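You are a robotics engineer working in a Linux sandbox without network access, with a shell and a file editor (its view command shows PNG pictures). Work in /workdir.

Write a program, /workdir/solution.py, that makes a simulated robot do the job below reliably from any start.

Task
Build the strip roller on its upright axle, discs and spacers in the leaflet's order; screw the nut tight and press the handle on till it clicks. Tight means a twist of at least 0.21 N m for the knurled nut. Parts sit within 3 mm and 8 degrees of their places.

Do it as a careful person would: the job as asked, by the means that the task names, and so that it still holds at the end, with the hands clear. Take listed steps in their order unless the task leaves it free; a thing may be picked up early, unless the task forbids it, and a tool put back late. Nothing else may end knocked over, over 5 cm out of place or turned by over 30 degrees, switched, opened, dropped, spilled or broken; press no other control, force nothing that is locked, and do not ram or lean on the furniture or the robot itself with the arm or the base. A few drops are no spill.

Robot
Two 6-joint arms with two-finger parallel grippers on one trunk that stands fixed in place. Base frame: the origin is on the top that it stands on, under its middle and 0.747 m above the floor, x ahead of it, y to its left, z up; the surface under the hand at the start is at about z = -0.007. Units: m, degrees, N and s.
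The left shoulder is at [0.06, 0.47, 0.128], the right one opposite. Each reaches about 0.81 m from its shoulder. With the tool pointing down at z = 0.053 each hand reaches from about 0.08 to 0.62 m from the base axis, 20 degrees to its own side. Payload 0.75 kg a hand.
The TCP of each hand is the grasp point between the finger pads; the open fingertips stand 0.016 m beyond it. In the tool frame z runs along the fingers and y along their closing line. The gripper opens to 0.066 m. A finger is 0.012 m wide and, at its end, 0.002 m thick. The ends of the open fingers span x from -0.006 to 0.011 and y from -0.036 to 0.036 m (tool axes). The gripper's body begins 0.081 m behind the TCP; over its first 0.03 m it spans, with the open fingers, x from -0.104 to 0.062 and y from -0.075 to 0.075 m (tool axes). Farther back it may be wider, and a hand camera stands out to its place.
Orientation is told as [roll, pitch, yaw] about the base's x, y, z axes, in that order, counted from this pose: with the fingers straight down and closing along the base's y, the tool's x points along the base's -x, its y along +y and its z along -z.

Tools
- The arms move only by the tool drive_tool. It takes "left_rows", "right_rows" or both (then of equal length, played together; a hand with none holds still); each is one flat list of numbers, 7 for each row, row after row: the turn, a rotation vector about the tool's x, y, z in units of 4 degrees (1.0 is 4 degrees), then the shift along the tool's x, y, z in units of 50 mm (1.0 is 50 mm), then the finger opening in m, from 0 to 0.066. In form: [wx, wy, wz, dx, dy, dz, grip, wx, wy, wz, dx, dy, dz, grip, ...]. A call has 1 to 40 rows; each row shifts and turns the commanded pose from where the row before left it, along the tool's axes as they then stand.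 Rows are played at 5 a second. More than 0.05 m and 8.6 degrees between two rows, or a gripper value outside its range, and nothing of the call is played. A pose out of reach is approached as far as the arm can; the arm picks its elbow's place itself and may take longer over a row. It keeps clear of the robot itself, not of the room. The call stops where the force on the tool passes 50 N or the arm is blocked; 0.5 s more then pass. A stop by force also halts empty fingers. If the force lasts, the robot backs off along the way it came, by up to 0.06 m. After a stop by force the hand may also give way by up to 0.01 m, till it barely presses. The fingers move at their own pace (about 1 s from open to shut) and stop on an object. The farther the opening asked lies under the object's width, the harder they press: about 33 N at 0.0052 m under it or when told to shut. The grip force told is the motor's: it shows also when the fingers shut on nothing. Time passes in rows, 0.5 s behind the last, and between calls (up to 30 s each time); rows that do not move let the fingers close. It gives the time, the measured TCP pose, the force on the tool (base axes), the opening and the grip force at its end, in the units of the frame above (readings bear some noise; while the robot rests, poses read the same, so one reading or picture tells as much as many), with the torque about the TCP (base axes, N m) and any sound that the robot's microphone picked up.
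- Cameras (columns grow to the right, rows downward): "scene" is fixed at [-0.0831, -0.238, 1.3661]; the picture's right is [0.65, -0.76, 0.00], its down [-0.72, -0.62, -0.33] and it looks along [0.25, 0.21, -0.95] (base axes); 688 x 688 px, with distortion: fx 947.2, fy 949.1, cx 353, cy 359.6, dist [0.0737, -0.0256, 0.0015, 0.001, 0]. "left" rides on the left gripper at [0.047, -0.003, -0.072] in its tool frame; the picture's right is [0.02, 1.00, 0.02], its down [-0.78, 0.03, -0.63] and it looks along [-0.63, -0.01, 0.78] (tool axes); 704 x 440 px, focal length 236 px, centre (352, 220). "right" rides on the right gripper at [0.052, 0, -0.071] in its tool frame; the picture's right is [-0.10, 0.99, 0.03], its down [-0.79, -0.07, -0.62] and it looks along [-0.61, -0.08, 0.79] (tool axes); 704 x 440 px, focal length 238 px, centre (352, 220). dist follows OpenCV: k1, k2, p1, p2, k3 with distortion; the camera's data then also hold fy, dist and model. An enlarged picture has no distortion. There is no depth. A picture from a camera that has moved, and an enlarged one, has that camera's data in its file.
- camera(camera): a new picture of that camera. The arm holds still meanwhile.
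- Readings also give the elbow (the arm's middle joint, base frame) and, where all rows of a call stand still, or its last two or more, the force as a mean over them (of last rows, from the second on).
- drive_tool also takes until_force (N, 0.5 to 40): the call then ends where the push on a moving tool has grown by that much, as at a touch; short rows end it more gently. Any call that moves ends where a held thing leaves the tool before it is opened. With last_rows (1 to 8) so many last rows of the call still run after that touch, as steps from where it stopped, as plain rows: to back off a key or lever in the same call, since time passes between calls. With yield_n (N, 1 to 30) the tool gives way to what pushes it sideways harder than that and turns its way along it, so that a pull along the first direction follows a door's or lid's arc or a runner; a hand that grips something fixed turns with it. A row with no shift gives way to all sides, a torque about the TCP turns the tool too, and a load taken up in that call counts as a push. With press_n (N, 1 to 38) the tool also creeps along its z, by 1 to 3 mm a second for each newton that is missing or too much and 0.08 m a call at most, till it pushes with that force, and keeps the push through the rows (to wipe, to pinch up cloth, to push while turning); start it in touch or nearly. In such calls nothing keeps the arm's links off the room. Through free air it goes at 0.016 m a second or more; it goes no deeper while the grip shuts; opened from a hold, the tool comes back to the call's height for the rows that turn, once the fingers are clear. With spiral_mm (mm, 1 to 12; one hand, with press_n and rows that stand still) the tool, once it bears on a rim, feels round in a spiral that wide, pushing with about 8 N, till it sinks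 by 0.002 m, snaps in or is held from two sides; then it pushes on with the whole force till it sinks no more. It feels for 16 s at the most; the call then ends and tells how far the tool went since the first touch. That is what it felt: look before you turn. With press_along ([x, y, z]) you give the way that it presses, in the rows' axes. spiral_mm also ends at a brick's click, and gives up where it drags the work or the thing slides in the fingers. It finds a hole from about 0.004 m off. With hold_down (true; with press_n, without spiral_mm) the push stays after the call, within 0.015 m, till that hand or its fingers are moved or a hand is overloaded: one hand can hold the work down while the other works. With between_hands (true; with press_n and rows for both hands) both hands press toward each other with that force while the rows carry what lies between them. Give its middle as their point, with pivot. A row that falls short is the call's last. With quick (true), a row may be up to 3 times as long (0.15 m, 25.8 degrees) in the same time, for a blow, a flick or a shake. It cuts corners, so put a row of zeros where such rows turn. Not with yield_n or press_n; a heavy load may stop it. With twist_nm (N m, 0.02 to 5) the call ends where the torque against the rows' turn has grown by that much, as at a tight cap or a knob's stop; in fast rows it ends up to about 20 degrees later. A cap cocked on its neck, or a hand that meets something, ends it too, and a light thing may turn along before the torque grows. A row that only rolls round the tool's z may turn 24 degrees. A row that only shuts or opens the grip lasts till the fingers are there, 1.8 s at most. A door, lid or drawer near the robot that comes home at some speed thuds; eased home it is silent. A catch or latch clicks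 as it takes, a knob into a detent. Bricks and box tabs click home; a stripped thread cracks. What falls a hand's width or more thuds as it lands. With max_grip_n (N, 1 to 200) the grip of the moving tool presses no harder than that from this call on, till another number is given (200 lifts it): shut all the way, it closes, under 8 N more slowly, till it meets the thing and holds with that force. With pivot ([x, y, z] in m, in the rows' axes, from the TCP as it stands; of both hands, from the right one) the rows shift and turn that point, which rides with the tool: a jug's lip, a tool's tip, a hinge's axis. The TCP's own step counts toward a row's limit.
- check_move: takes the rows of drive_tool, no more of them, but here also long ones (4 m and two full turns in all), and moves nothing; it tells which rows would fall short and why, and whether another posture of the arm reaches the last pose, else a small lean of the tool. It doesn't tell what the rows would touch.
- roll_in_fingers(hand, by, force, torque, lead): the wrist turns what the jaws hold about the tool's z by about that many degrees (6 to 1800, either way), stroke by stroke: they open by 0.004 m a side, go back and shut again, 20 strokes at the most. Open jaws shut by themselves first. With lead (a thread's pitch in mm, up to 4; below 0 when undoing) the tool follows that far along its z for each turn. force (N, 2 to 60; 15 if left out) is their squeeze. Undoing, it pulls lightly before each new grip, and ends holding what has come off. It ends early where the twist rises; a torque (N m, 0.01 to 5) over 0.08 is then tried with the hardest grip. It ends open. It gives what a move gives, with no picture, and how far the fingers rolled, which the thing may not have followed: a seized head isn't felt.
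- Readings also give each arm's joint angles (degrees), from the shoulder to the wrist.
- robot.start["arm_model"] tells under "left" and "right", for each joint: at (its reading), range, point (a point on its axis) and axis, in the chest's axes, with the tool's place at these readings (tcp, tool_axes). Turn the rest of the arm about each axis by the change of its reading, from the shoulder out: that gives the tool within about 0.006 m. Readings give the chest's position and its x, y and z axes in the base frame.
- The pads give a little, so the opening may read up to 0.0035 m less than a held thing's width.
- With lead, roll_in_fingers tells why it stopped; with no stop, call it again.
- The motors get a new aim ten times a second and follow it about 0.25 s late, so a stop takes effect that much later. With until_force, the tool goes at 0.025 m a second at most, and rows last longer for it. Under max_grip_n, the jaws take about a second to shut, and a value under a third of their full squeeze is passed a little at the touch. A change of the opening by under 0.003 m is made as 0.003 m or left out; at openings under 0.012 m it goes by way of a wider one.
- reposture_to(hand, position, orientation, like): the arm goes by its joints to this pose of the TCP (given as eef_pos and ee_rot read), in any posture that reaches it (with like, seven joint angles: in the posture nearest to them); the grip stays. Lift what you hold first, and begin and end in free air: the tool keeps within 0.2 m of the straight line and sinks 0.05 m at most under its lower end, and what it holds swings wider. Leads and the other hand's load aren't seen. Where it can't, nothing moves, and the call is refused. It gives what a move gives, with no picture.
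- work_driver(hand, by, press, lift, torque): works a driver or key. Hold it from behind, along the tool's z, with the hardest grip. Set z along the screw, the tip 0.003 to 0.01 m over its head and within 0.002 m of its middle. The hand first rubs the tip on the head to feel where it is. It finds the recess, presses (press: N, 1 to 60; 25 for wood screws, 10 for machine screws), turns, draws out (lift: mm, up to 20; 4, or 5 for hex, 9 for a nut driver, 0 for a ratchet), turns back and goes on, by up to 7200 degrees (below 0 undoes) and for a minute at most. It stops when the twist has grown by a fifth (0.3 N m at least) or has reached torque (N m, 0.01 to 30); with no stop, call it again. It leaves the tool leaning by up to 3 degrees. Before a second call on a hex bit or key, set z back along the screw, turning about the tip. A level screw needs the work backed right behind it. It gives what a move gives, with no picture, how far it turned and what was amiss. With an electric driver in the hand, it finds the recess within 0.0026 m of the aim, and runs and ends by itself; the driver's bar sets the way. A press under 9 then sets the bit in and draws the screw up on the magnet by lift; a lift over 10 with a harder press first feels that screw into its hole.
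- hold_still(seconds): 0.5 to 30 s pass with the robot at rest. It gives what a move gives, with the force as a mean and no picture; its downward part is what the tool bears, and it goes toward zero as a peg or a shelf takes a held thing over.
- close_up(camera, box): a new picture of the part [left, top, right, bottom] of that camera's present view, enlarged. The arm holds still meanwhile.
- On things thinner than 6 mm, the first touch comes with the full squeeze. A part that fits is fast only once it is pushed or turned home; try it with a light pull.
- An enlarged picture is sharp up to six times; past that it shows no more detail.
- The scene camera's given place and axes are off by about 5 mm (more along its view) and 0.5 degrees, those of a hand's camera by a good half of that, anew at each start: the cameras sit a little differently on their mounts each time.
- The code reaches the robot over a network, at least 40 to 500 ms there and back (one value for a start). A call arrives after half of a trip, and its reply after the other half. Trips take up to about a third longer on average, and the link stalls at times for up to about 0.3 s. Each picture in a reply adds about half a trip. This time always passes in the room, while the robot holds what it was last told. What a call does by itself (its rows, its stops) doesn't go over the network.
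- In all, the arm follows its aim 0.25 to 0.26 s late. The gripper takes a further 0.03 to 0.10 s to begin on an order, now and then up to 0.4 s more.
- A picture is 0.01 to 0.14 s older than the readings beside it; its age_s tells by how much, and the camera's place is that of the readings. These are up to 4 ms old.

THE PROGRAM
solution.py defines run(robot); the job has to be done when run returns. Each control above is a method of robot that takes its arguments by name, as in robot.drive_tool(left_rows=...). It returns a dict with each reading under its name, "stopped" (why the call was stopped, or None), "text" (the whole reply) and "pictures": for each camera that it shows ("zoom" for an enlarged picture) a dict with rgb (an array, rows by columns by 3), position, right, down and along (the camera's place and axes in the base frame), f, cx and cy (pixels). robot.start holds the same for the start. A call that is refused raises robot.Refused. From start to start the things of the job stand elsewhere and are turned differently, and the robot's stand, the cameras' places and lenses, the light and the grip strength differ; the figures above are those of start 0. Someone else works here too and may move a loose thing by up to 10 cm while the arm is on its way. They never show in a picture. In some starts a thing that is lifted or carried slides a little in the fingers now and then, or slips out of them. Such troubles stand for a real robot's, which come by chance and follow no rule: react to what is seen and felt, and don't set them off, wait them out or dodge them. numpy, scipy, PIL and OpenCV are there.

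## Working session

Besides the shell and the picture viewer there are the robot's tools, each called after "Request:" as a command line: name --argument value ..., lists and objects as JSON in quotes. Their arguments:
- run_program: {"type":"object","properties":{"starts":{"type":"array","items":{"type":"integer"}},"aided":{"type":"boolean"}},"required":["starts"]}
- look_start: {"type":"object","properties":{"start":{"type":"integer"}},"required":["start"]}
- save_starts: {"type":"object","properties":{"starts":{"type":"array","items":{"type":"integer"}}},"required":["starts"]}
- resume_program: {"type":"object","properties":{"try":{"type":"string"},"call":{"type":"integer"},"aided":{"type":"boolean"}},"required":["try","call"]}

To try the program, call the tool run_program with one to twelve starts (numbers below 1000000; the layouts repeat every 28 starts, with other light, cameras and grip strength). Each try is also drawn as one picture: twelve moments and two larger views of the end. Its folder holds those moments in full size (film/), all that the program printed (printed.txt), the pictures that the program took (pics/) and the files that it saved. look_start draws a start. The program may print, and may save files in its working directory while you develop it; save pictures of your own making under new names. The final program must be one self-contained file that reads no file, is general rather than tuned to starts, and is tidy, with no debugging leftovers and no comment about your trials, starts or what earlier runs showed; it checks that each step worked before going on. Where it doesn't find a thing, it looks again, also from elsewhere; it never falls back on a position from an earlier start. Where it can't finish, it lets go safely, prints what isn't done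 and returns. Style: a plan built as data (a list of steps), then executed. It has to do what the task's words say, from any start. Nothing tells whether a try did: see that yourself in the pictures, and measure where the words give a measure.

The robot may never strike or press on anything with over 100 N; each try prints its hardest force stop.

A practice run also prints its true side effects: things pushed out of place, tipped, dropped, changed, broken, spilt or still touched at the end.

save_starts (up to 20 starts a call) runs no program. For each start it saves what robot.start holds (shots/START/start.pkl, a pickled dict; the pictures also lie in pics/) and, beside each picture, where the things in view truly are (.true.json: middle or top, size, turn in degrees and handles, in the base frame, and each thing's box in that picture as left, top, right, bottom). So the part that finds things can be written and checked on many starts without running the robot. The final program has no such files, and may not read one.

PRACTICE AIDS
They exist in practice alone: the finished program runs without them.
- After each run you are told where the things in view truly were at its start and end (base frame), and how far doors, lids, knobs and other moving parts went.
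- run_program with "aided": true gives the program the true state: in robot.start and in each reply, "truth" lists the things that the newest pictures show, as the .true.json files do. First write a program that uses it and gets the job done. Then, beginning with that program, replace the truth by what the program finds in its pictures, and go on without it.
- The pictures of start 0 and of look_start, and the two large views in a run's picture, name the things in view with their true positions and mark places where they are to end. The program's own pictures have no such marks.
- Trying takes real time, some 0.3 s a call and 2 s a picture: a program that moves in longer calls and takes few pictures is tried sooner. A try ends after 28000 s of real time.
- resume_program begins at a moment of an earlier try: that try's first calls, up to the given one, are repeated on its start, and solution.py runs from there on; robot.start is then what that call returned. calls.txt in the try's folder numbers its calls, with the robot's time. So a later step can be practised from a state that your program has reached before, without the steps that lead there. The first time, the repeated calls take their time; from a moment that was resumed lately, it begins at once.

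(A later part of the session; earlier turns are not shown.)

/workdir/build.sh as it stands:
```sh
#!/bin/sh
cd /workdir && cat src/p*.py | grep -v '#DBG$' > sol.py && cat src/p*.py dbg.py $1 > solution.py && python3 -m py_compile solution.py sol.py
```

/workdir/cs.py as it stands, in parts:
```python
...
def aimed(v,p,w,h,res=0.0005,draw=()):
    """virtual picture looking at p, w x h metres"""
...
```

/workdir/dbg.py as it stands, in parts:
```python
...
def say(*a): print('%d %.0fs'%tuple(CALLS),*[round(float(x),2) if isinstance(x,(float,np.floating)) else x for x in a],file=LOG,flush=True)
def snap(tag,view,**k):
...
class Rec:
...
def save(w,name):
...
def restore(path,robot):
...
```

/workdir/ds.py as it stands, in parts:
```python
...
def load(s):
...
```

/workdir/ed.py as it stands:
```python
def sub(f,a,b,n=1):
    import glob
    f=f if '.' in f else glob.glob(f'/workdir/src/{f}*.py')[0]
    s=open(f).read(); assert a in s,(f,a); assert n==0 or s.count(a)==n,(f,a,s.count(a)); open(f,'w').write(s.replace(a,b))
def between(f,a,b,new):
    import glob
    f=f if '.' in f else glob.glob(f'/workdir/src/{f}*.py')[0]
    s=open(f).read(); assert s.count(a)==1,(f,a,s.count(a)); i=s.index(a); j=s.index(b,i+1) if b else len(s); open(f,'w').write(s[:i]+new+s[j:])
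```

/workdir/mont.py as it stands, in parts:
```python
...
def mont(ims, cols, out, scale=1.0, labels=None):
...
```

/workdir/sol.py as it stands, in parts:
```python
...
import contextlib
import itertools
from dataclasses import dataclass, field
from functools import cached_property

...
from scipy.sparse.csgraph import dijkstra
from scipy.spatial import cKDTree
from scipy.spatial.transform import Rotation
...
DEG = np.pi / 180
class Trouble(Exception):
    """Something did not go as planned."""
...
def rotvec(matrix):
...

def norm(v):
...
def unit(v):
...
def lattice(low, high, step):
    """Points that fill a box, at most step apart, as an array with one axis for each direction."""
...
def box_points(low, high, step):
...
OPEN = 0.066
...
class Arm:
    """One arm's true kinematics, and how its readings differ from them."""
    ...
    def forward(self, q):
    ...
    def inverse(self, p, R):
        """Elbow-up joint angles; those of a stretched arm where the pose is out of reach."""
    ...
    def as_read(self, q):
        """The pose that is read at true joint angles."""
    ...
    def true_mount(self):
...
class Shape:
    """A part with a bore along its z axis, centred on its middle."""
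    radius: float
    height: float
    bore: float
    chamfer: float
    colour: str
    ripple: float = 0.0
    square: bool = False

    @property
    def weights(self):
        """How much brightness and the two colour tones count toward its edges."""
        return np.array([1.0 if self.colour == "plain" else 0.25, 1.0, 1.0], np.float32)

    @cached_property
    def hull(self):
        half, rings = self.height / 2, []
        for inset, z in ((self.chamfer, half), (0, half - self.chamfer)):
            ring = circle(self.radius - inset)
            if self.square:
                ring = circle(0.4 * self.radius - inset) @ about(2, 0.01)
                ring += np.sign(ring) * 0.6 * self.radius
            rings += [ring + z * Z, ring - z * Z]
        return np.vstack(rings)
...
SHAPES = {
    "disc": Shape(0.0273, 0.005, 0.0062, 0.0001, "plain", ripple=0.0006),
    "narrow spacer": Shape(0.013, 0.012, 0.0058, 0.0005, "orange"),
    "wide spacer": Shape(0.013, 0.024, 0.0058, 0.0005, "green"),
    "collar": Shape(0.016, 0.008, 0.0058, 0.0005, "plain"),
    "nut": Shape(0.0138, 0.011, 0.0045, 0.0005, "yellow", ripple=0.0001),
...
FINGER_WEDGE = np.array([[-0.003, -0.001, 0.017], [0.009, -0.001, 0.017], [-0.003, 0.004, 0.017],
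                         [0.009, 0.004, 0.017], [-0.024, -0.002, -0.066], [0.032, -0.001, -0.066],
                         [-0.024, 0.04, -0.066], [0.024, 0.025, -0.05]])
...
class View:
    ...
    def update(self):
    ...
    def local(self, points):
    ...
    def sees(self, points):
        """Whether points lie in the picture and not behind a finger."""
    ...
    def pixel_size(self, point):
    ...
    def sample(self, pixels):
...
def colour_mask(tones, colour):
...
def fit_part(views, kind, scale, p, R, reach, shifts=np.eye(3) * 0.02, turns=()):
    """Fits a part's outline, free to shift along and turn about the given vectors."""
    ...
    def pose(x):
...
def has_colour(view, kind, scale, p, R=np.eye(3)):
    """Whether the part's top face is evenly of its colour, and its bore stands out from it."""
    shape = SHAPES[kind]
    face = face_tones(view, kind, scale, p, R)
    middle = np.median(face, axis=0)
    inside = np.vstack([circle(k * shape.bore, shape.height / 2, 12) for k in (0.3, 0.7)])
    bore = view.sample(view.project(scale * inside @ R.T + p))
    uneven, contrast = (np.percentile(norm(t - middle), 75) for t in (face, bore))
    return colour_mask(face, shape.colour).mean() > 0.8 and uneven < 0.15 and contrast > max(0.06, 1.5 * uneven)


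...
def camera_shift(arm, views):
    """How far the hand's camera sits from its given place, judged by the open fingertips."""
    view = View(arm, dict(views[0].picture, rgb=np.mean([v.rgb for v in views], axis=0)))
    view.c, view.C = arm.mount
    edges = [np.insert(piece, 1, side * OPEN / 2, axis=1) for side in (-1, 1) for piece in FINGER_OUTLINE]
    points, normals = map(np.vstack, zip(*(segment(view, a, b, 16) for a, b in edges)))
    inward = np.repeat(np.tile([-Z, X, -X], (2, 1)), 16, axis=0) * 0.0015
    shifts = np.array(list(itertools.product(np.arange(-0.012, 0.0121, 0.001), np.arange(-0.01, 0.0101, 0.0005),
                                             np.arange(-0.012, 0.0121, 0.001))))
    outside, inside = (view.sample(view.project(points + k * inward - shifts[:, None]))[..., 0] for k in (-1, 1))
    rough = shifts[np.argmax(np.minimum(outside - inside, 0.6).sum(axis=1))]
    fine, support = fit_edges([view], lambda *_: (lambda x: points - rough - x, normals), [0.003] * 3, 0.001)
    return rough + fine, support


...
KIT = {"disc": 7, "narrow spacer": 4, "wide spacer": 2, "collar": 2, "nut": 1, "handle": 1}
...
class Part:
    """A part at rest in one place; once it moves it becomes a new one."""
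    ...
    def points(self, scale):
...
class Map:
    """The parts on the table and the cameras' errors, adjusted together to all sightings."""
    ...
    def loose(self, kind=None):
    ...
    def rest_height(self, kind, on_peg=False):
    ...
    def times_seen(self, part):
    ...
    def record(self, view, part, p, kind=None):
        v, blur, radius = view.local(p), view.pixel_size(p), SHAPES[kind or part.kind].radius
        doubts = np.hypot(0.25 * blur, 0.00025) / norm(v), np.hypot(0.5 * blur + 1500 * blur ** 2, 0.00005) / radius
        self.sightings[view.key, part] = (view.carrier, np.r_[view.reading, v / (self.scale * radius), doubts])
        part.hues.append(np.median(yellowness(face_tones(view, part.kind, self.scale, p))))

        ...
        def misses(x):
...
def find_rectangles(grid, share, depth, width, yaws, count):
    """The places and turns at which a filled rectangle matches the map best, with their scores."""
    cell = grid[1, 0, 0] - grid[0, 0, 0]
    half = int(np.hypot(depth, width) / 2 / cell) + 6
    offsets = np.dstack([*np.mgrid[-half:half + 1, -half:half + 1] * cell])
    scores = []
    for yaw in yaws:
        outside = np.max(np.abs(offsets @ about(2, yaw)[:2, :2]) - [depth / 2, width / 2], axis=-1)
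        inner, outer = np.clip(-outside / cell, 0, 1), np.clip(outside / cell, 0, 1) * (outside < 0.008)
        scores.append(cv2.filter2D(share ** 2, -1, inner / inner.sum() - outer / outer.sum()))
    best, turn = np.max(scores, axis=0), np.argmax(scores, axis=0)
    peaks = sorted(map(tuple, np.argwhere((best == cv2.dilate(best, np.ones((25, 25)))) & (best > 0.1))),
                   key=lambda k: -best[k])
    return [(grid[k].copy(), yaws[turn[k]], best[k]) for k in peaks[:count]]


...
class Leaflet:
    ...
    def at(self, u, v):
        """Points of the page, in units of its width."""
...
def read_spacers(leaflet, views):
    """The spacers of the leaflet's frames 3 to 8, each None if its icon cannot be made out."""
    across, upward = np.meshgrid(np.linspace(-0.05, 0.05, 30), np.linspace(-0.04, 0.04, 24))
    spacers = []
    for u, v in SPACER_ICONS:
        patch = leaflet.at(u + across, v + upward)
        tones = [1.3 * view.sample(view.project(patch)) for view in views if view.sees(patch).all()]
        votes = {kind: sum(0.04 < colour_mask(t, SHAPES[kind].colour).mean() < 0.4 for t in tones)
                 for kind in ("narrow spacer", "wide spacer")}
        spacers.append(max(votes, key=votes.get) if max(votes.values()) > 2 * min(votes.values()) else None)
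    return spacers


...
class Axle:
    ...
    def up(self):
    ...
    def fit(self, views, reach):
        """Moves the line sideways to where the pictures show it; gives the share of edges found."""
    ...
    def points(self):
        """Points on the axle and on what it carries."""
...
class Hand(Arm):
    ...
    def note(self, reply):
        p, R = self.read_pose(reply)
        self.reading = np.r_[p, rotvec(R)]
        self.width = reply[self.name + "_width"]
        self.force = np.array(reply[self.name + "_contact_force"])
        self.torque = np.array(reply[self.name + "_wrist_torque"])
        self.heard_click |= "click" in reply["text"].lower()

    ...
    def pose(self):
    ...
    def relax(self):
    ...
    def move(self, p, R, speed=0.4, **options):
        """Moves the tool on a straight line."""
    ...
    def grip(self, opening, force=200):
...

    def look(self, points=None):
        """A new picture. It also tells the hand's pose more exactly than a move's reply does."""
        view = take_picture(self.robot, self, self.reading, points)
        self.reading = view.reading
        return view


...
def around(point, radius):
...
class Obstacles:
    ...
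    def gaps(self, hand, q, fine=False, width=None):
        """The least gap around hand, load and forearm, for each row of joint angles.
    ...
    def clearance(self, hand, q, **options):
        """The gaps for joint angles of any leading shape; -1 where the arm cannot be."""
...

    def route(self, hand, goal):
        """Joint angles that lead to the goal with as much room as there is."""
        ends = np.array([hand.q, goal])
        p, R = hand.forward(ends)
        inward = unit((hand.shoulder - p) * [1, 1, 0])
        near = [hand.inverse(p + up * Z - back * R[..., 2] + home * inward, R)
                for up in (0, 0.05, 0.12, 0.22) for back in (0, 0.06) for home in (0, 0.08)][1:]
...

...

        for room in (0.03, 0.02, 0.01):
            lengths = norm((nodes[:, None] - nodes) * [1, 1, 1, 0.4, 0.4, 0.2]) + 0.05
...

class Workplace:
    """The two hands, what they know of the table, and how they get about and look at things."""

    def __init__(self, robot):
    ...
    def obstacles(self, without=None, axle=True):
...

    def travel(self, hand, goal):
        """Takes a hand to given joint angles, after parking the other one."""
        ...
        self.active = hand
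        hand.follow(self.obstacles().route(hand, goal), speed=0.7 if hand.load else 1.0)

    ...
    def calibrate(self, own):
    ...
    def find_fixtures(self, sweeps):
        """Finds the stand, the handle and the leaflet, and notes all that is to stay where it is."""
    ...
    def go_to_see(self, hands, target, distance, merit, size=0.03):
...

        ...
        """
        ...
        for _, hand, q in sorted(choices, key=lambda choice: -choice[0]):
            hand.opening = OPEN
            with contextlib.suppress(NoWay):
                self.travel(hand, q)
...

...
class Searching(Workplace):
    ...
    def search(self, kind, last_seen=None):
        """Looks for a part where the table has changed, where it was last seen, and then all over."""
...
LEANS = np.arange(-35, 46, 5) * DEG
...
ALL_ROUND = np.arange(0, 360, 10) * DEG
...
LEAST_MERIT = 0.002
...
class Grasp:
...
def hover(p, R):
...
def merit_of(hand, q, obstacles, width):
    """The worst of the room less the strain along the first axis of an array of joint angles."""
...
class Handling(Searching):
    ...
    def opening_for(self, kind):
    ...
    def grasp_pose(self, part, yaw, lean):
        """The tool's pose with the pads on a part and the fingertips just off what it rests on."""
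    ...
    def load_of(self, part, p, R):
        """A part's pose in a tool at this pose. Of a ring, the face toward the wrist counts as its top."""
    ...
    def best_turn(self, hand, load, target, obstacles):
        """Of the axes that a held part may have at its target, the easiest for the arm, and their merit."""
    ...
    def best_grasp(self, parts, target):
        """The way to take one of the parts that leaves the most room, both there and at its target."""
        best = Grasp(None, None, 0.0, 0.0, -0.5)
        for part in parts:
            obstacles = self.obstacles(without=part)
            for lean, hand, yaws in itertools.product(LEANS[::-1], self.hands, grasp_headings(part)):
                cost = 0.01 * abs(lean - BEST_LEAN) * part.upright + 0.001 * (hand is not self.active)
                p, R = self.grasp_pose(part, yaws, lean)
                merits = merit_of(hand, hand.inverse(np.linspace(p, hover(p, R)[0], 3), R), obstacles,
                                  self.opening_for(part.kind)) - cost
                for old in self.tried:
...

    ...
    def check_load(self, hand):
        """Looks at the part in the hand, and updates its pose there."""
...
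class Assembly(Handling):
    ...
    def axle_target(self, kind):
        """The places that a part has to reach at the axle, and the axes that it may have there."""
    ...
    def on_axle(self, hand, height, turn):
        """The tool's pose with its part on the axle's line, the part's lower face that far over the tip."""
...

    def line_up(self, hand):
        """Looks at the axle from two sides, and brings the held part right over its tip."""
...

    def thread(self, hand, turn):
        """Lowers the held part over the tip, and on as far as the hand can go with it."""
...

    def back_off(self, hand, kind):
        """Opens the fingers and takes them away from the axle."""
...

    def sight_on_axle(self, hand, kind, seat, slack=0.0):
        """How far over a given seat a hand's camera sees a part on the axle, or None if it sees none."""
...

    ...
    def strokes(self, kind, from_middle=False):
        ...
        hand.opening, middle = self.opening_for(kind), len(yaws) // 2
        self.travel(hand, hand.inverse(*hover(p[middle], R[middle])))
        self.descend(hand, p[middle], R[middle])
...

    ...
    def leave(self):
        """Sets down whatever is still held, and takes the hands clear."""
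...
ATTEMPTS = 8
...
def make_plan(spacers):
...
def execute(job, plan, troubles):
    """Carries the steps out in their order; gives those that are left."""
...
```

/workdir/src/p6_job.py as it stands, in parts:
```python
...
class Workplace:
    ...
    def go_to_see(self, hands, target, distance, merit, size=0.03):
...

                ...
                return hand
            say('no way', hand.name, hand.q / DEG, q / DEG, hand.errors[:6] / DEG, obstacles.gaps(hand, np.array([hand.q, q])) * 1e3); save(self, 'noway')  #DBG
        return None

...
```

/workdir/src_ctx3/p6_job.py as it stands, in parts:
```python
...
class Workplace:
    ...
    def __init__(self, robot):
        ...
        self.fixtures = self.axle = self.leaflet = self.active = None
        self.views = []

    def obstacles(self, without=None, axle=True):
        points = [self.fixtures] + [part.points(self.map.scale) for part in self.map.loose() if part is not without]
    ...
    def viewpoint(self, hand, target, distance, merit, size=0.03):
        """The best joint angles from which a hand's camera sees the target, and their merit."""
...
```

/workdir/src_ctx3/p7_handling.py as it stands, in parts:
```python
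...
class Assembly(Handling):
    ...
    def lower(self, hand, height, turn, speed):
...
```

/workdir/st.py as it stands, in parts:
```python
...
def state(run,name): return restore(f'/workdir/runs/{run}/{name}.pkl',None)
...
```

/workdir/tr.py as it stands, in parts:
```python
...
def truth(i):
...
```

```bash
cd /workdir && export OMP_NUM_THREADS=1 OPENBLAS_NUM_THREADS=1; python3 - <<'E'
from ed import *
sub('p2','Shape(0.0273, 0.005','Shape(0.0266, 0.005')
sub('p3','''        v, blur, radius = view.local(p), view.pixel_size(p), SHAPES[kind or part.kind].radius
        doubts = np.hypot(0.25 * blur, 0.00025) / norm(v), np.hypot(0.5 * blur + 1500 * blur ** 2, 0.00005) / radius
        self.sightings[view.key, part] = (view.carrier, np.r_[view.reading, v / (self.scale * radius), doubts])
''','''        v, blur, shape = view.local(p), view.pixel_size(p), SHAPES[kind or part.kind]
        doubts = (np.hypot(0.25 * blur, 0.00025) / norm(v),
                  np.hypot(0.5 * blur + 1500 * blur ** 2, 0.00005 + shape.ripple) / shape.radius)
        self.sightings[view.key, part] = (view.carrier, np.r_[view.reading, v / (self.scale * shape.radius), doubts])
''')
E
cat > t29.py <<'E'
"""redo the survey's mapping from saved views"""
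from st import *
from tr import truth
for run in sys.argv[1:]:
    t0=time.time()
    w=state(run,'s0'); V=w.views[:47]; old=w.map; olde=[h.errors.copy() for h in w.hands]
    st=pickle.load(open(f'runs/{run}/start.pkl','rb'))
    for h in w.hands: a=Arm(h.name,st); h.errors,h.prior,h.spread=a.errors,a.prior,a.spread
    w.scene.errors=np.zeros(6); w.map=M=Map([w.scene]+w.hands)
    for v in V: v.update()
    w.calibrate({w.scene:V[:9],w.hands[0]:V[9:28],w.hands[1]:V[28:47]})
    T=[t for t in truth(int(run.split('start')[1])%28) if t['name'] in('end collar','fluted disc','wide spacer','narrow spacer','knurled nut')]
    bad=[(t['name'],t['centre']) for t in T if not any(norm(p.p-t['centre'])<0.012 and p.kind in t['name'] for p in M.parts)]
    print(run,len(M.parts),min(map(M.times_seen,M.parts)),round(M.scale,3),round(old.scale,3),round(M.table*1e3,1),round(old.table*1e3,1),bad,np.percentile(norm(M.misses[:,:3]),[50,90,99]),round(time.time()-t0),flush=True)
E
(python3 t29.py 018_start{28,31,32} > a.log &  python3 t29.py 018_start{33,35,52} > b.log; wait); cat a.log b.log
```

```text
018_start28 16 15 1.019 1.007 -7.9 -7.1 [] [0.4 1.1 2.2] 18
018_start31 16 10 0.933 0.923 -2.6 -3.1 [] [0.4 0.8 2.3] 19
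018_start32 16 7 0.944 0.931 -5.7 -5.7 [] [0.4 0.9 2.2] 19
018_start33 16 15 0.987 0.979 -4.6 -5.4 [] [0.4 0.9 3.9] 19
018_start35 16 10 0.958 0.924 -6.2 -4.9 [] [0.5 1.1 3.2] 20
018_start52 16 3 1.054 1.038 -6.7 -6.0 [] [0.5 1.1 2.6] 20
```

```bash
cd /workdir && export OMP_NUM_THREADS=1 OPENBLAS_NUM_THREADS=1; cp t29.py t30.py; cat >> t30.py <<'E'
    from cs import aimed
    print([(p.kind[:4],M.times_seen(p)) for p in M.parts])
    p=min(M.parts,key=M.times_seen); print(p.p,p.kind)
    ims=[];L=[]
    for i,v in enumerate(V):
        if v.sees(p.p):
            s=fit_part([v],p.kind,M.scale,p.p,np.eye(3),0.002,np.eye(3)*0.002)[2]
            ims.append(cv2.resize(aimed(v,p.p,0.06,0.06),(110,110))); L.append('%d %d %d'%(v.pixel_size(p.p)*1e4,s*100,has_colour(v,p.kind,M.scale,p.p)))
    mont(ims,12,'v/a.png',1,L)
E
python3 t30.py 018_start52
```

```text
018_start52 16 3 1.054 1.038 -6.7 -6.0 [] [0.5 1.1 2.6] 20
[('nut', 12), ('coll', 18), ('wide', 20), ('wide', 23), ('narr', 18), ('narr', 26), ('disc', 23), ('disc', 17), ('disc', 20), ('disc', 22), ('disc', 25), ('disc', 19), ('narr', 3), ('disc', 20), ('coll', 24), ('narr', 14)]
[ 0.47 -0.03 -0.  ] narrow spacer
```

View /workdir/v/a.png

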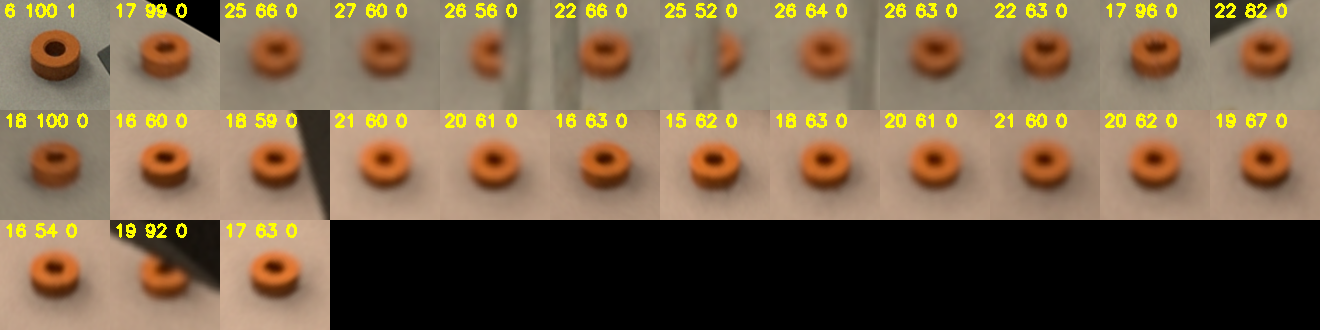

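```bash
cd /workdir && export OMP_NUM_THREADS=1 OPENBLAS_NUM_THREADS=1; python3 - <<'E'
from ed import *
sub('p2','''    return colour_mask(face, shape.colour).mean() > 0.8 and uneven < 0.15 and contrast > max(0.06, 1.5 * uneven)
''','''    uneven -= 0.2 * norm(middle[1:])  # blur bleeds a strong colour into what is around it
    return colour_mask(face, shape.colour).mean() > 0.8 and uneven < 0.15 and contrast > max(0.06, 1.5 * uneven)
''')
E
(python3 t29.py 018_start{28,31,32} > a.log &  python3 t29.py 018_start{33,35,52} > b.log; wait); cat a.log b.log; grep -h heard runs/01[3-8]*/log.txt | cut -c1-100 | sort | uniq -c | sort -rn | head -40
```

```text
018_start28 16 15 1.019 1.007 -7.9 -7.1 [] [0.4 1.1 2.2] 19
018_start31 16 12 0.932 0.923 -2.7 -3.1 [] [0.4 0.8 2.3] 19
018_start32 16 10 0.944 0.931 -5.6 -5.7 [] [0.4 0.8 2.2] 19
018_start33 16 15 0.987 0.979 -4.6 -5.4 [] [0.4 0.9 3.9] 21
018_start35 16 10 0.957 0.924 -6.2 -4.9 [] [0.5 1.1 3. ] 20
018_start52 16 12 1.054 1.038 -6.8 -6.0 [] [0.4 1.1 2.4] 20
      1 212 454s drive_tool ['heard: snap']
      1 198 481s drive_tool ['heard: thud, thud']
      1 185 442s drive_tool ['heard: thud, thud']
      1 154 295s drive_tool ['heard: thud, thud']
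```

```bash
cd /workdir && export OMP_NUM_THREADS=1 OPENBLAS_NUM_THREADS=1; python3 - <<'E'
from ed import *
sub('p1','from scipy.spatial import cKDTree','from scipy.spatial import ConvexHull, cKDTree')
sub('p1','import itertools\n','import itertools\nimport re\n')
sub('p5','''self.heard_click |= "click" in reply["text"].lower()''','''self.heard_click |= bool(re.search("heard.*(click|snap)", reply["text"]))''')
sub('p5','''    def look(self, points=None):''','''    def has_in_view(self, points):
        """Whether the camera sees points, given in tool axes, past the fingers and what they hold."""
        c, C = self.true_mount()

        def project(p):
            v = (p - c) @ C
            return v[..., :2] / np.maximum(v[..., 2:], 1e-3)

        seen = np.all(np.abs(project(points)) < [1.3, 0.85], axis=-1)
        for body in [self.load.points()] + [(FINGER_WEDGE + self.width / 2 * Y) * [1, side, 1] for side in (-1, 1)]:
            sides = ConvexHull(project(body)).equations
            seen &= np.max(project(points) @ sides[:, :2].T + sides[:, 2], axis=-1) > 0.06
        return seen

    def look(self, points=None):''')
between('p8','    def line_up','    def thread','''    def viewpoint(self, hand, p, R, side):
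        """Joint angles to one side of a pose over the axle, at which the camera sees the axle's thread."""
        level = np.array([side * R[:, 1], np.cross(R[:, 1], Z), Z])
        offsets = box_points([0.01, -0.06, -0.06], [0.06, 0.04, 0.02], 0.01)
        places = p + offsets @ level
        q, thread = hand.inverse(places, R), self.axle.tip - np.outer([0.003, 0.012, 0.022], Z)
        good = hand.has_in_view((thread - places[:, None]) @ R).all(axis=1) & (self.obstacles().clearance(hand, q) > 0.018)
        return q[good][np.argsort(norm((offsets[good] - 0.038 * X) * [2, 1, 1]))[:1]]

    def line_up(self, hand):
        """Looks at the axle from two sides, and brings the held part right over its tip."""
        axle = self.axle
        turn = self.best_turn(hand, hand.load, self.axle_target(hand.load.kind), self.obstacles())[0]
        views = []
        for side in (1, -1):
            for q in self.viewpoint(hand, *self.on_axle(hand, 0.025, turn), side):
                self.travel(hand, q)
                views += [hand.look(around(axle.tip - 0.02 * Z, 0.035))] + ([] if axle.stack else [hand.look()])
        before = axle.tip  #DBG
        found = bool(views) and any(axle.fit(views, reach) > 0.5 for reach in (0.004, 0.008, 0.014)[:1 if axle.stack else 3])
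        for view in views: snap('axle', view, foot=axle.foot, tip=axle.tip)  #DBG
        say('  axle', found, len(views), (axle.tip - before) * 1e3, axle.tip * 1e3, axle.up[:2] / DEG)  #DBG
        if not found and not axle.stack:
            raise Trouble("the axle's tip is not to be seen")
        self.travel(hand, hand.inverse(*self.on_axle(hand, 0.018, turn)))
        self.check_load(hand)
        return turn

''')
sub('p6','''            hand.opening = OPEN
            with''','''            hand.opening = hand.opening if hand.load else OPEN
            with''')
sub('p6','''obstacles.gaps(hand, np.array([hand.q, q])) * 1e3); save(self, 'noway')  #DBG''','''obstacles.gaps(hand, np.array([hand.q, q])) * 1e3)  #DBG''')
E
cat > t31.py <<'E'
"""planner check on saved survey states: grasp, viewpoints, routes"""
from st import *
for run in sys.argv[1:]:
    w=state(run,'s0'); t0=time.time()
    V=w.views; w.find_fixtures([V[9:17],V[17:25],V[28:36],V[36:44]])
    print(run)
    for kind in [s.kind for s in make_plan(['wide spacer','narrow spacer','narrow spacer']*2) if s.action=='slide_on']:
        if not w.map.loose(kind): w.axle.stack.append(kind); continue
        tg=w.axle_target(kind); g=w.best_grasp(w.map.loose(kind),tg); h=g.hand
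        if h is None: print(kind,'none'); w.axle.stack.append(kind); continue
        p,R=w.grasp_pose(g.part,g.yaw,g.lean); h.load=w.load_of(g.part,p,R); g.part.there=False; h.opening=0; h.width=2*w.map.scale*SHAPES[kind].radius; w.active=h
        turn=w.best_turn(h,h.load,tg,w.obstacles())[0]; p,R=w.on_axle(h,0.025,turn)
        Q=[q for s in (1,-1) for q in w.viewpoint(h,p,R,s)]+[h.inverse(*w.on_axle(h,0.018,turn))]; L=[]
        for a,b in zip(Q,Q[1:]):
            r=h.as_read(a); h.reading=np.r_[r[0],rotvec(r[1])]
            try: L.append(round(norm(np.diff(h.forward(w.obstacles().route(h,b))[0],axis=0)).sum()*1e3))
            except NoWay: L.append(None)
        if kind in('handle','nut') or len(w.axle.stack) in (0,1,2,13) or len(Q)<3 or g.merit<0.008: print(' ',kind,h.name,round(g.lean/DEG),round(g.merit*1e3,1),[(h.forward(q)[0]-p)@np.array([R[:,1],np.cross(R[:,1],Z),Z]).T*1e3 for q in Q[:-1]],L)
        h.load=None; w.axle.stack.append(kind)
    print(round(time.time()-t0))
E
(python3 t31.py 018_start{28,31,32} > a.log 2>&1 &  python3 t31.py 018_start{33,35,52} > b.log 2>&1; wait); cat a.log b.log | sed 's/array//g'
```

```text
018_start28
  collar right 40 17.7 [([40.,  0.,  0.]), ([-40.,  -0.,   0.])] [160, 41]
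  disc left 35 17.7 [([40.,  0.,  0.]), ([-40.,  -0.,   0.])] [80, 128]
  wide spacer right 40 16.6 [([40.,  0.,  0.]), ([-40.,  -0.,   0.])] [160, 41]
  disc left 35 17.4 [([40., -0.,  0.]), ([-40.,  -0.,   0.])] [80, 128]
  nut left 35 18.1 [([40.,  0., -0.]), ([-40.,   0.,  -0.])] [160, 41]
  handle left 15 15.9 [([ 10., -10.,   0.]), ([-10., -10.,  10.])] [22, 22]
20
018_start31
  collar right 40 17.7 [([40., -0.,  0.]), ([-40.,   0.,   0.])] [160, 41]
  disc left 35 17.7 [([40., -0., -0.]), ([-40.,  -0.,  -0.])] [160, 57]
  wide spacer left 35 19.0 [([40.,  0.,  0.]), ([-40.,  -0.,  -0.])] [160, 41]
  disc left 35 17.5 [([40.,  0., -0.]), ([-40.,  -0.,  -0.])] [160, 57]
  handle right -35 19.2 [([40.,  0.,  0.]), ([-40.,   0.,   0.])] [145, 41]
15
018_start32
  collar left 35 17.1 [([40., -0.,  0.]), ([-40.,   0.,   0.])] [160, 41]
  disc left 35 18.6 [([40., -0.,  0.]), ([-40.,  -0.,   0.])] [160, 128]
  wide spacer left 35 19.2 [([40., -0.,  0.]), ([-40.,  -0.,   0.])] [160, 41]
  disc left 35 18.4 [([40., -0.,  0.]), ([-40.,  -0.,   0.])] [160, 128]
collar none
  handle left 20 17.8 [([ 50.,  40., -50.]), ([-20., -30.,  20.])] [153, 45]
14
018_start33
  collar right 35 18.5 [([40., -0.,  0.]), ([-40.,  -0.,   0.])] [160, 41]
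  disc right 35 19.8 [([40., -0.,  0.]), ([-40.,   0.,   0.])] [160, 128]
  wide spacer right 35 16.9 [([40.,  0.,  0.]), ([-40.,   0.,   0.])] [160, 41]
  disc left 35 17.4 [([40.,  0.,  0.]), ([-40.,  -0.,   0.])] [80, 128]
  collar left 30 -2.7 [([40.,  0.,  0.]), ([-40.,   0.,   0.])] [160, 41]
  nut left 35 18.1 [([40., -0.,  0.]), ([-40.,   0.,   0.])] [160, 41]
  handle right -10 -7.7 [([ 40.,   0., -20.]), ([-40.,  -0., -20.])] [265, 105]
16
018_start35
  collar left 35 17.7 [([40., -0.,  0.]), ([-40.,   0.,   0.])] [160, 41]
  disc left 35 18.8 [([40., -0.,  0.]), ([-40.,   0.,   0.])] [160, 128]
  wide spacer left 35 19.6 [([40., -0.,  0.]), ([-40.,   0.,   0.])] [160, 41]
  disc left 35 18.5 [([40., -0.,  0.]), ([-40.,   0.,   0.])] [160, 128]
  nut right 40 16.6 [([40.,  0.,  0.]), ([-40.,  -0.,   0.])] [160, 41]
  handle right -35 19.2 [([ 40., -10.,   0.]), ([-40.,   0., -10.])] [151, 117]
17
018_start52
  collar left 35 18.5 [([40., -0.,  0.]), ([-40.,   0.,   0.])] [160, 41]
  disc left 35 18.8 [([40.,  0.,  0.]), ([-40.,   0.,   0.])] [80, 128]
  wide spacer left 35 18.9 [([40., -0.,  0.]), ([-40.,   0.,   0.])] [160, 41]
  disc left 35 17.4 [([40.,  0.,  0.]), ([-40.,   0.,   0.])] [80, 128]
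  nut left 35 18.5 [([40.,  0.,  0.]), ([-40.,  -0.,   0.])] [160, 41]
  handle right 10 16.2 [([10., -0., 10.]), ([-10.,  -0.,  10.])] [20, 20]
15
```

```bash
cd /workdir && export OMP_NUM_THREADS=1 OPENBLAS_NUM_THREADS=1; cat > t32.py <<'E'
from st import *
np.set_printoptions(precision=0)
for run in sys.argv[1:]:
    w=state(run,'s0'); t0=time.time()
    V=w.views; w.find_fixtures([V[9:17],V[17:25],V[28:36],V[36:44]])
    print(run,w.axle.tip*1e3,w.leaflet.corner*1e3,w.leaflet.at(1,0)*1e3,w.leaflet.up*100)
    for part in w.map.loose('collar'):
        O=w.obstacles(without=part); print(part.p*1e3)
        for hand in w.hands:
            A=[];B=[]
            for lean in LEANS:
                p,R=w.grasp_pose(part,ALL_ROUND,lean)
                m=merit_of(hand, hand.inverse(np.linspace(p, hover(p, R)[0], 3), R), O, w.opening_for('collar')); k=m.argmax()
                A.append(m.max()*1e3); B.append(w.best_turn(hand,w.load_of(part,p[k],R[k]),w.axle_target('collar'),O)[1]*1e3)
            print(' ',hand.name,np.clip(A,-99,99),'\n      ',np.clip(B,-99,99))
E
python3 t32.py 018_start{32,33}
```

```text
018_start32 [380. 110. 233.] [571. 292.  -6.] [ 507. -102.   -6.] [49. -8. 87.]
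[455. 156.  -2.]
  left [16. 16. 16. 20. 20. 20. 20. 20. 19. 18. 17. 16. 19. 19. 18. 15. 10.] 
       [ 19.  19.  19.  19.  18.  16.  14. -99.  15.  17.  19.  20.  20.  20.  20.  20.  20.]
  right [-99. -99. -99. -99. -99. -99. -99. -99. -99. -99. -99. -99. -99. -99. -99. -99. -99.] 
       [-99. -99. -99. -99. -99. -99. -99. -99. -99. -99. -99. -99. -99. -99. -99. -99. -99.]
[ 442. -224.   -2.]
  left [-99. -99. -99. -99. -99. -99. -99. -99. -99. -99. -99. -99. -99. -99. -99. -99. -99.] 
       [ 19.  19.  19.  19.  18.  16.  14. -99.  15.  17.  19.  20.  20.  20.  20.  20.  20.]
  right [20. 20. 20. 20. 20. 20. 20. 20. 20. 20. 20. 20. 19. 19. 19. 19. 19.] 
       [-99. -99. -99. -99. -99. -99. -99. -99. -99. -99. -99. -99. -99. -99. -99. -99. -99.]
018_start33 [358.  -8. 246.] [492. 216.  -5.] [ 536. -205.   -5.] [50.  5. 86.]
[483. -11.  -1.]
  left [ -7.  -2.   3.   5. -99. -99. -99. -99. -99. -99. -99.  10.   9.   5.  -4. -10. -13.] 
       [ 17.  15. -99. -99. -99. -99. -99. -99. -99. -99. -99. -99. -99.  16.  19.  20.  20.]
  right [-10.  -2.   4.  14.  15. -99. -99. -99. -99. -99.  16.  15.  10.   3.   2.  -2. -10.] 
       [ 18.  17.  14. -99. -99. -99. -99. -99. -99. -99. -99. -99.  15.  18.  20.  20.  20.]
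[ 357. -324.   -1.]
  left [-99. -99. -99. -99. -99. -99. -99. -99. -99. -99. -99. -99. -99. -99. -99. -99. -99.] 
       [ 17.  15. -99. -99. -99. -99. -99. -99. -99. -99. -99. -99. -99.  16.  19.  20.  20.]
  right [20. 20. 20. 20. 20. 20. 20. 20. 20. 20. 20. 19. 19. 19. 19. 18. 18.] 
       [ 18.  17.  14. -99. -99. -99. -99. -99. -99. -99. -99. -99.  15.  18.  20.  20.  20.]
```

```bash
cd /workdir && export OMP_NUM_THREADS=1 OPENBLAS_NUM_THREADS=1; python3 - <<'E'
from ed import *
sub('p5','''    def route(self, hand, goal):
        """Joint angles that lead to the goal with as much room as there is."""''','''    def route(self, hand, goal, rooms):
        """Joint angles that lead to the goal with the first of the given amounts of room that there is."""''')
sub('p5','for room in (0.03, 0.02, 0.01):','for room in rooms:')
sub('p6','''    def travel(self, hand, goal):''','''    def travel(self, hand, goal, rooms=(0.03, 0.02, 0.01)):''')
sub('p6','route(hand, goal)','route(hand, goal, rooms)')
sub('p8','''                self.travel(hand, q)
''','''                self.travel(hand, q, CLOSE_BY if views else FAR_ROUND)
''')
sub('p8','''0.018, turn)))''','''0.018, turn)), CLOSE_BY)''')
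sub('p6','rooms=(0.03, 0.02, 0.01)','rooms=FAR_ROUND')
sub('p6','''

class Workplace''','''FAR_ROUND, CLOSE_BY = (0.03, 0.02, 0.01), (0.01,)  # the room that a hand tries to keep on its way


class Workplace''')
sub('p7','''        """The way to take one of the parts that leaves the most room, both there and at its target."""
        best = Grasp(None, None, 0.0, 0.0, -0.5)
        for part in parts:
''','''        """The way to take one of the parts that leaves the most room, both there and at its target.

        Parts near the axle come first, as the growing stack leaves less and less room for them.
        """
        best = Grasp(None, None, 0.0, 0.0, -0.5)
        for part in sorted(parts, key=lambda part: norm(part.p - self.axle.stand)):
            if best.merit > (7 if part.on_peg else 4) * LEAST_MERIT:
                break
''')
sub('p6','''                return spacers
''','''                self.views = []
                return spacers
''')
E
sed -n '/^TWISTED/,/^class Work/p' src/p6*.py; free -m; cat /sys/fs/cgroup/memory.max; /usr/bin/time -v python3 t31.py 018_start33 2>&1 | grep -i "maximum res\|collar\|handle"; python3 -c "
import resource,subprocess
subprocess.run('python3 t29.py 018_start33',shell=True); print(resource.getrusage(resource.RUSAGE_CHILDREN).ru_maxrss/1e3)
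subprocess.run('python3 t31.py 018_start33',shell=True); print(resource.getrusage(resource.RUSAGE_CHILDREN).ru_maxrss/1e3)"
```

```text
TWISTED = [(30 * DEG, 0.30, 0.35, -5 * DEG, -50 * DEG, -25 * DEG), (70 * DEG, 0.30, 0.35, 0.0, 70 * DEG, 25 * DEG)]
FAR_ROUND, CLOSE_BY = (0.03, 0.02, 0.01), (0.01,)  # the room that a hand tries to keep on its way


class Workplace:
               total        used        free      shared  buff/cache   available
Mem:            3987         350        3166          13         700        3637
Swap:              0           0           0
018_start33 16 15 0.987 0.979 -4.6 -5.4 [] [0.4 0.9 3.9] 20
018_start33
544.048
692.116cat: /sys/fs/cgroup/memory.max: No such file or directory
Traceback (most recent call last):
  File "/workdir/t31.py", line 16, in <module>
    try: L.append(round(norm(np.diff(h.forward(w.obstacles().route(h,b))[0],axis=0)).sum()*1e3))
                                               ~~~~~~~~~~~~~~~~~~~^^^^^
TypeError: Obstacles.route() missing 1 required positional argument: 'rooms'
```

```bash
cd /workdir && export OMP_NUM_THREADS=1 OPENBLAS_NUM_THREADS=1; python3 - <<'E'
from ed import *
sub('p1','import cached_property','import cached_property, lru_cache')
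sub('p2','''    @cached_property
    def tones''','''    @property
    @lru_cache(maxsize=6)
    def tones''')
sub('p4','''    scores = []
    for yaw in yaws:''','''    best, turn = np.zeros((2, *share.shape))
    for yaw in yaws:''')
sub('p4','''        scores.append(cv2.filter2D(share ** 2, -1, inner / inner.sum() - outer / outer.sum()))
    best, turn = np.max(scores, axis=0), np.argmax(scores, axis=0)
''','''        score = cv2.filter2D(share ** 2, -1, inner / inner.sum() - outer / outer.sum())
        best, turn = np.maximum(score, best), np.where(score > best, yaw, turn)
''')
sub('p4','yaws[turn[k]]','turn[k]')
sub('p2','''    shifts = np.array(list(itertools.product(np.arange(-0.012, 0.0121, 0.001), np.arange(-0.01, 0.0101, 0.0005),
                                             np.arange(-0.012, 0.0121, 0.001))))
    outside, inside = (view.sample(view.project(points + k * inward - shifts[:, None]))[..., 0] for k in (-1, 1))
    rough = shifts[np.argmax(np.minimum(outside - inside, 0.6).sum(axis=1))]
''','''    shifts = lattice([-0.012, -0.02, -0.012], [0.012, 0.02, 0.012], 0.001) * [1, 0.5, 1]

    def contrast(shift):
        outside, inside = (view.sample(view.project(points + k * inward - shift[..., None, :])) for k in (-1, 1))
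        return np.minimum(outside - inside, 0.6)[..., 0].sum(axis=-1)

    rough = shifts.reshape(-1, 3)[np.argmax([contrast(layer) for layer in shifts])]
''')
E
sed -i 's/route(h,b)/route(h,b,CLOSE_BY)/' t31.py
python3 -c "
import resource,subprocess
subprocess.run('python3 t29.py 018_start33',shell=True); print(resource.getrusage(resource.RUSAGE_CHILDREN).ru_maxrss/1e3,flush=True)
subprocess.run('python3 t31.py 018_start33',shell=True); print(resource.getrusage(resource.RUSAGE_CHILDREN).ru_maxrss/1e3)"
cat > xf.py <<'E'

_run=run
def run(robot):
    t=time.time()
    try: _run(Rec(robot))
    except Exception: say('CRASH',traceback.format_exc()[-900:]); raise
    say('finished',time.time()-t,time.process_time())
E
cat > xd.py <<'E'

def run(robot):
    import sys
    robot=Rec(robot); w=restore(f'/workdir/runs/{sys.argv[1]}/s0.pkl',robot); t=time.time()
    V=w.views
    if V: w.find_fixtures([V[9:17],V[17:25],V[28:36],V[36:44]])
    for h in w.hands: h.note(robot.start)
    T=(Trouble,robot.Refused)
    global ATTEMPTS; ATTEMPTS=2
    plan=[s for s in make_plan(['wide spacer','narrow spacer','narrow spacer']*2)]
    for k,p in (('wide spacer',[0.4,0.027,0]),('nut',[0.5,-0.145,0])):
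        if len(w.map.loose(k))<KIT[k]: w.map.parts.append(Part(k,p+w.map.rest_height(k)*Z))
    say(execute(w,plan,T)); w.leave(); say(time.time()-t)
E
./build.sh xd.py; python3 dry.py 018_start32 s0 | grep -v "^[0-9]* [0-9]*s   " | cut -c1-200
```

```text
018_start33 16 15 0.987 0.979 -4.6 -5.4 [] [0.4 0.9 3.9] 20
291.98
018_start33
  collar right 35 18.5 [array([40., -0.,  0.]), array([-40.,  -0.,   0.])] [80, 41]
  disc left 35 17.7 [array([40., -0.,  0.]), array([-40.,  -0.,   0.])] [80, 41]
  wide spacer right 35 15.9 [array([40.,  0.,  0.]), array([-40.,   0.,   0.])] [80, 41]
  disc left 35 18.4 [array([40.,  0.,  0.]), array([-40.,  -0.,   0.])] [80, 41]
  collar left 30 -2.7 [array([40.,  0.,  0.]), array([-40.,   0.,   0.])] [80, 41]
  nut left 35 18.1 [array([40., -0.,  0.]), array([-40.,   0.,   0.])] [80, 41]
  handle right -10 -7.7 [array([ 40.,   0., -20.]), array([-40.,  -0., -20.])] [145, 42]
15
291.98
screw down nut: a pose is out of the left hand's reach
screw down nut: a pose is out of the left hand's reach
0 0s pick collar [455.1 156.2  -2. ] left 220.0 35.0 17.07
16 44s pick disc [361.9 229.9  13.4] left 200.0 35.0 18.57
31 84s pick wide spacer [260.4 -64.4   5.5] left 260.0 35.0 19.19
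46 120s pick disc [288.4 232.4  13.4] left 30.0 35.0 18.45
61 157s pick narrow spacer [291.4 132.2  -0.1] left 0.0 35.0 18.45
76 193s pick disc [214.4 233.3  13.4] left 60.0 35.0 18.47
91 232s pick narrow spacer [353.1 -20.1  -0.1] left 340.0 35.0 19.17
106 266s pick disc [292.7 302.9  13.4] left 100.0 35.0 18.41
122 308s pick wide spacer [400.   27.    5.5] right 100.0 35.0 16.62
130 328s set down wide spacer [160.    5.4   5.5] 18.78
136 340s pick wide spacer [160.    5.4   5.5] left 190.0 35.0 17.75
152 389s pick disc [216.5 304.7  13.4] left 60.0 35.0 18.42
167 427s pick narrow spacer [ 382.9 -104.5   -0.1] left 310.0 35.0 19.92
182 460s pick disc [293.  374.   13.4] left 230.0 35.0 18.44
197 496s pick narrow spacer [ 126.2 -177.9   -0.1] left 290.0 35.0 19.86
212 531s pick disc [219.3 375.4  13.4] left 210.0 35.0 18.37
228 571s pick collar [ 442.  -223.8   -2. ] right 300.0 35.0 17.71
236 590s set down collar [160.    5.4  -2. ] 18.77
243 612s pick collar [160.    5.4  -2. ] left 190.0 35.0 17.75
259 659s pick nut [ 500.  -145.    -0.6] right 120.0 35.0 15.84
267 679s set down nut [160.    5.4  -0.6] 18.77
273 692s pick nut [160.    5.4  -0.6] left 190.0 35.0 17.75
289 739s strokes left [ 111.6 -208.4] 0.0
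289 739s EXC d.follow(self.obstacles().route(hand, goal, rooms), speed=0.7 if hand.load else 1.0) | File "solution.py", line 1072, in follow | raise Trouble(f"a pose is out of the {self.name} hand's r
289 739s strokes left [ 111.6 -208.4] 0.0
289 739s EXC d.follow(self.obstacles().route(hand, goal, rooms), speed=0.7 if hand.load else 1.0) | File "solution.py", line 1072, in follow | raise Trouble(f"a pose is out of the {self.name} hand's r
289 739s [Step(action='screw_down', kind='nut'), Step(action='tighten', kind='nut'), Step(action='slide_on', kind='handle'), Step(action='press_home', kind='handle')]
290 743s 16.45
```

```bash
cd /workdir && export OMP_NUM_THREADS=1 OPENBLAS_NUM_THREADS=1; python3 - <<'E'
from ed import *
between('p8','    def back_off','    def sight_on_axle','''    def way_out(self, hand, p, R):
        """The place to which open fingers can draw back in a straight line from around the axle."""
        back = -unit((R[:, 2] - 0.2 * R[:, 0]) * [1, 1, 0])
        places = p + np.array([[0.06, 0.01], [0.045, 0.005], [0.015, 0.05], [-0.055, 0.01], [0, 0.012]]) @ [back, Z]
        q = hand.inverse(np.linspace(p, places, 4)[1:], R)
        room = self.obstacles(axle=False).clearance(hand, q).min(axis=0)
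        return places[np.argmax(np.minimum(room, 0.012))]

    def back_off(self, hand, kind):
        """Opens the fingers and takes them away from the axle."""
        hand.relax()
        hand.grip(self.opening_for(kind))
        hand.load = None
        hand.move(self.way_out(hand, *hand.pose), hand.pose[1])

''')
sub('p8','hand.inverse(*hover(p[middle], R[middle]))','hand.inverse(self.way_out(hand, p[middle], R[middle]), R[middle])')
E
./build.sh xd.py; python3 dry.py 018_start32 s0 | grep -v "^[0-9]* [0-9]*s   " | cut -c1-200 | tail -22; cat > t33.py <<'E'
from st import *
w=state('018_start33','s0')
V=w.views; w.find_fixtures([V[9:17],V[17:25],V[28:36],V[36:44]])
for part in w.map.loose('collar'):
    g=w.best_grasp([part],w.axle_target('collar')); print(part.p,g.hand.name,g.lean/DEG,g.merit)
print(w.leaflet)
E
python3 t33.py
```

```text
236 590s set down collar [160.    5.4  -2. ] 18.77
243 612s pick collar [160.    5.4  -2. ] left 190.0 35.0 17.75
259 659s pick nut [ 500.  -145.    -0.6] right 120.0 35.0 15.84
267 679s set down nut [160.    5.4  -0.6] 18.77
273 692s pick nut [160.    5.4  -0.6] left 190.0 35.0 17.75
289 739s strokes left [ 111.6 -208.4] 0.0
297 765s stroke 0.0 30.0 [-0. -0.  0.] [-0.5 -0.4 -0.6] [ 1. -2. -3.] []
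303 788s drive_tool []
306 792s strokes left [ 111.6 -208.4] 0.0
313 811s drive_tool []
313 811s tight True 0.33 30.0 5 [-0.5 -0.4 -0.6] [ 1. -2. -3.] []
317 822s bore -1 0.5
317 822s pick handle [230.  114.    5.5] left 228.0 20.0 17.85
336 878s press left [-48.4   1.   84.7  -0.   59.4  -0. ] [ 0. -0. -4.] [-0.5 -0.4 -0.6]
337 879s push 8 [ -0.7   0.8 -20.9] [ 2.   1.7 -0. ] [-0.5 -0.4 -0.6] [-0.  0.  0.  0.  0.  0.]
338 881s EXC aceback (most recent call last): | File "solution.py", line 2086, in execute | getattr(job, step.action)(step.kind) | File "solution.py", line 2032, in press_home | raise Trouble(f"the {k
343 890s press left [-48.4   1.   84.7  -0.   59.4  -0. ] [ 0. -0. -4.] [-0.5 -0.4 -0.6]
344 891s push 8 [ -0.7   0.8 -20.9] [ 2.   1.7 -0. ] [-0.5 -0.4 -0.6] [-0.  0.  0.  0.  0.  0.]
345 893s EXC aceback (most recent call last): | File "solution.py", line 2086, in execute | getattr(job, step.action)(step.kind) | File "solution.py", line 2032, in press_home | raise Trouble(f"the {k
347 897s [Step(action='press_home', kind='handle')]
348 900s 17.56

[ 0.5 -0.  -0. ] right 25.0 0.007841396874952666
[ 0.4 -0.3 -0. ] right 35.0 0.01851620896106774
Leaflet(corner=array([ 0.5,  0.2, -0. ]), right=array([ 0.1, -1. ,  0. ]), up=array([0.5, 0.1, 0.9]), width=np.float64(0.4233171299083674))
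```

```bash
cd /workdir && python3 - <<'E'
from ed import *
sub('p7','(7 if part.on_peg else 4)','(7 if part.on_peg else 3)')
E
sed -i 's/^                self.views = \[\]$/                save(self, "s0")  #DBG\n                self.views = []/' src/p6_job.py; sed -i "/^    save(job, 's0')  #DBG$/d" src/p8_assembly.py; ./build.sh xf.py; grep -n '"s0"\|'"'s0'" solution.py
```

```text
1432:                save(self, "s0")  #DBG
2142:    if name!='s0': w.views=[]
```

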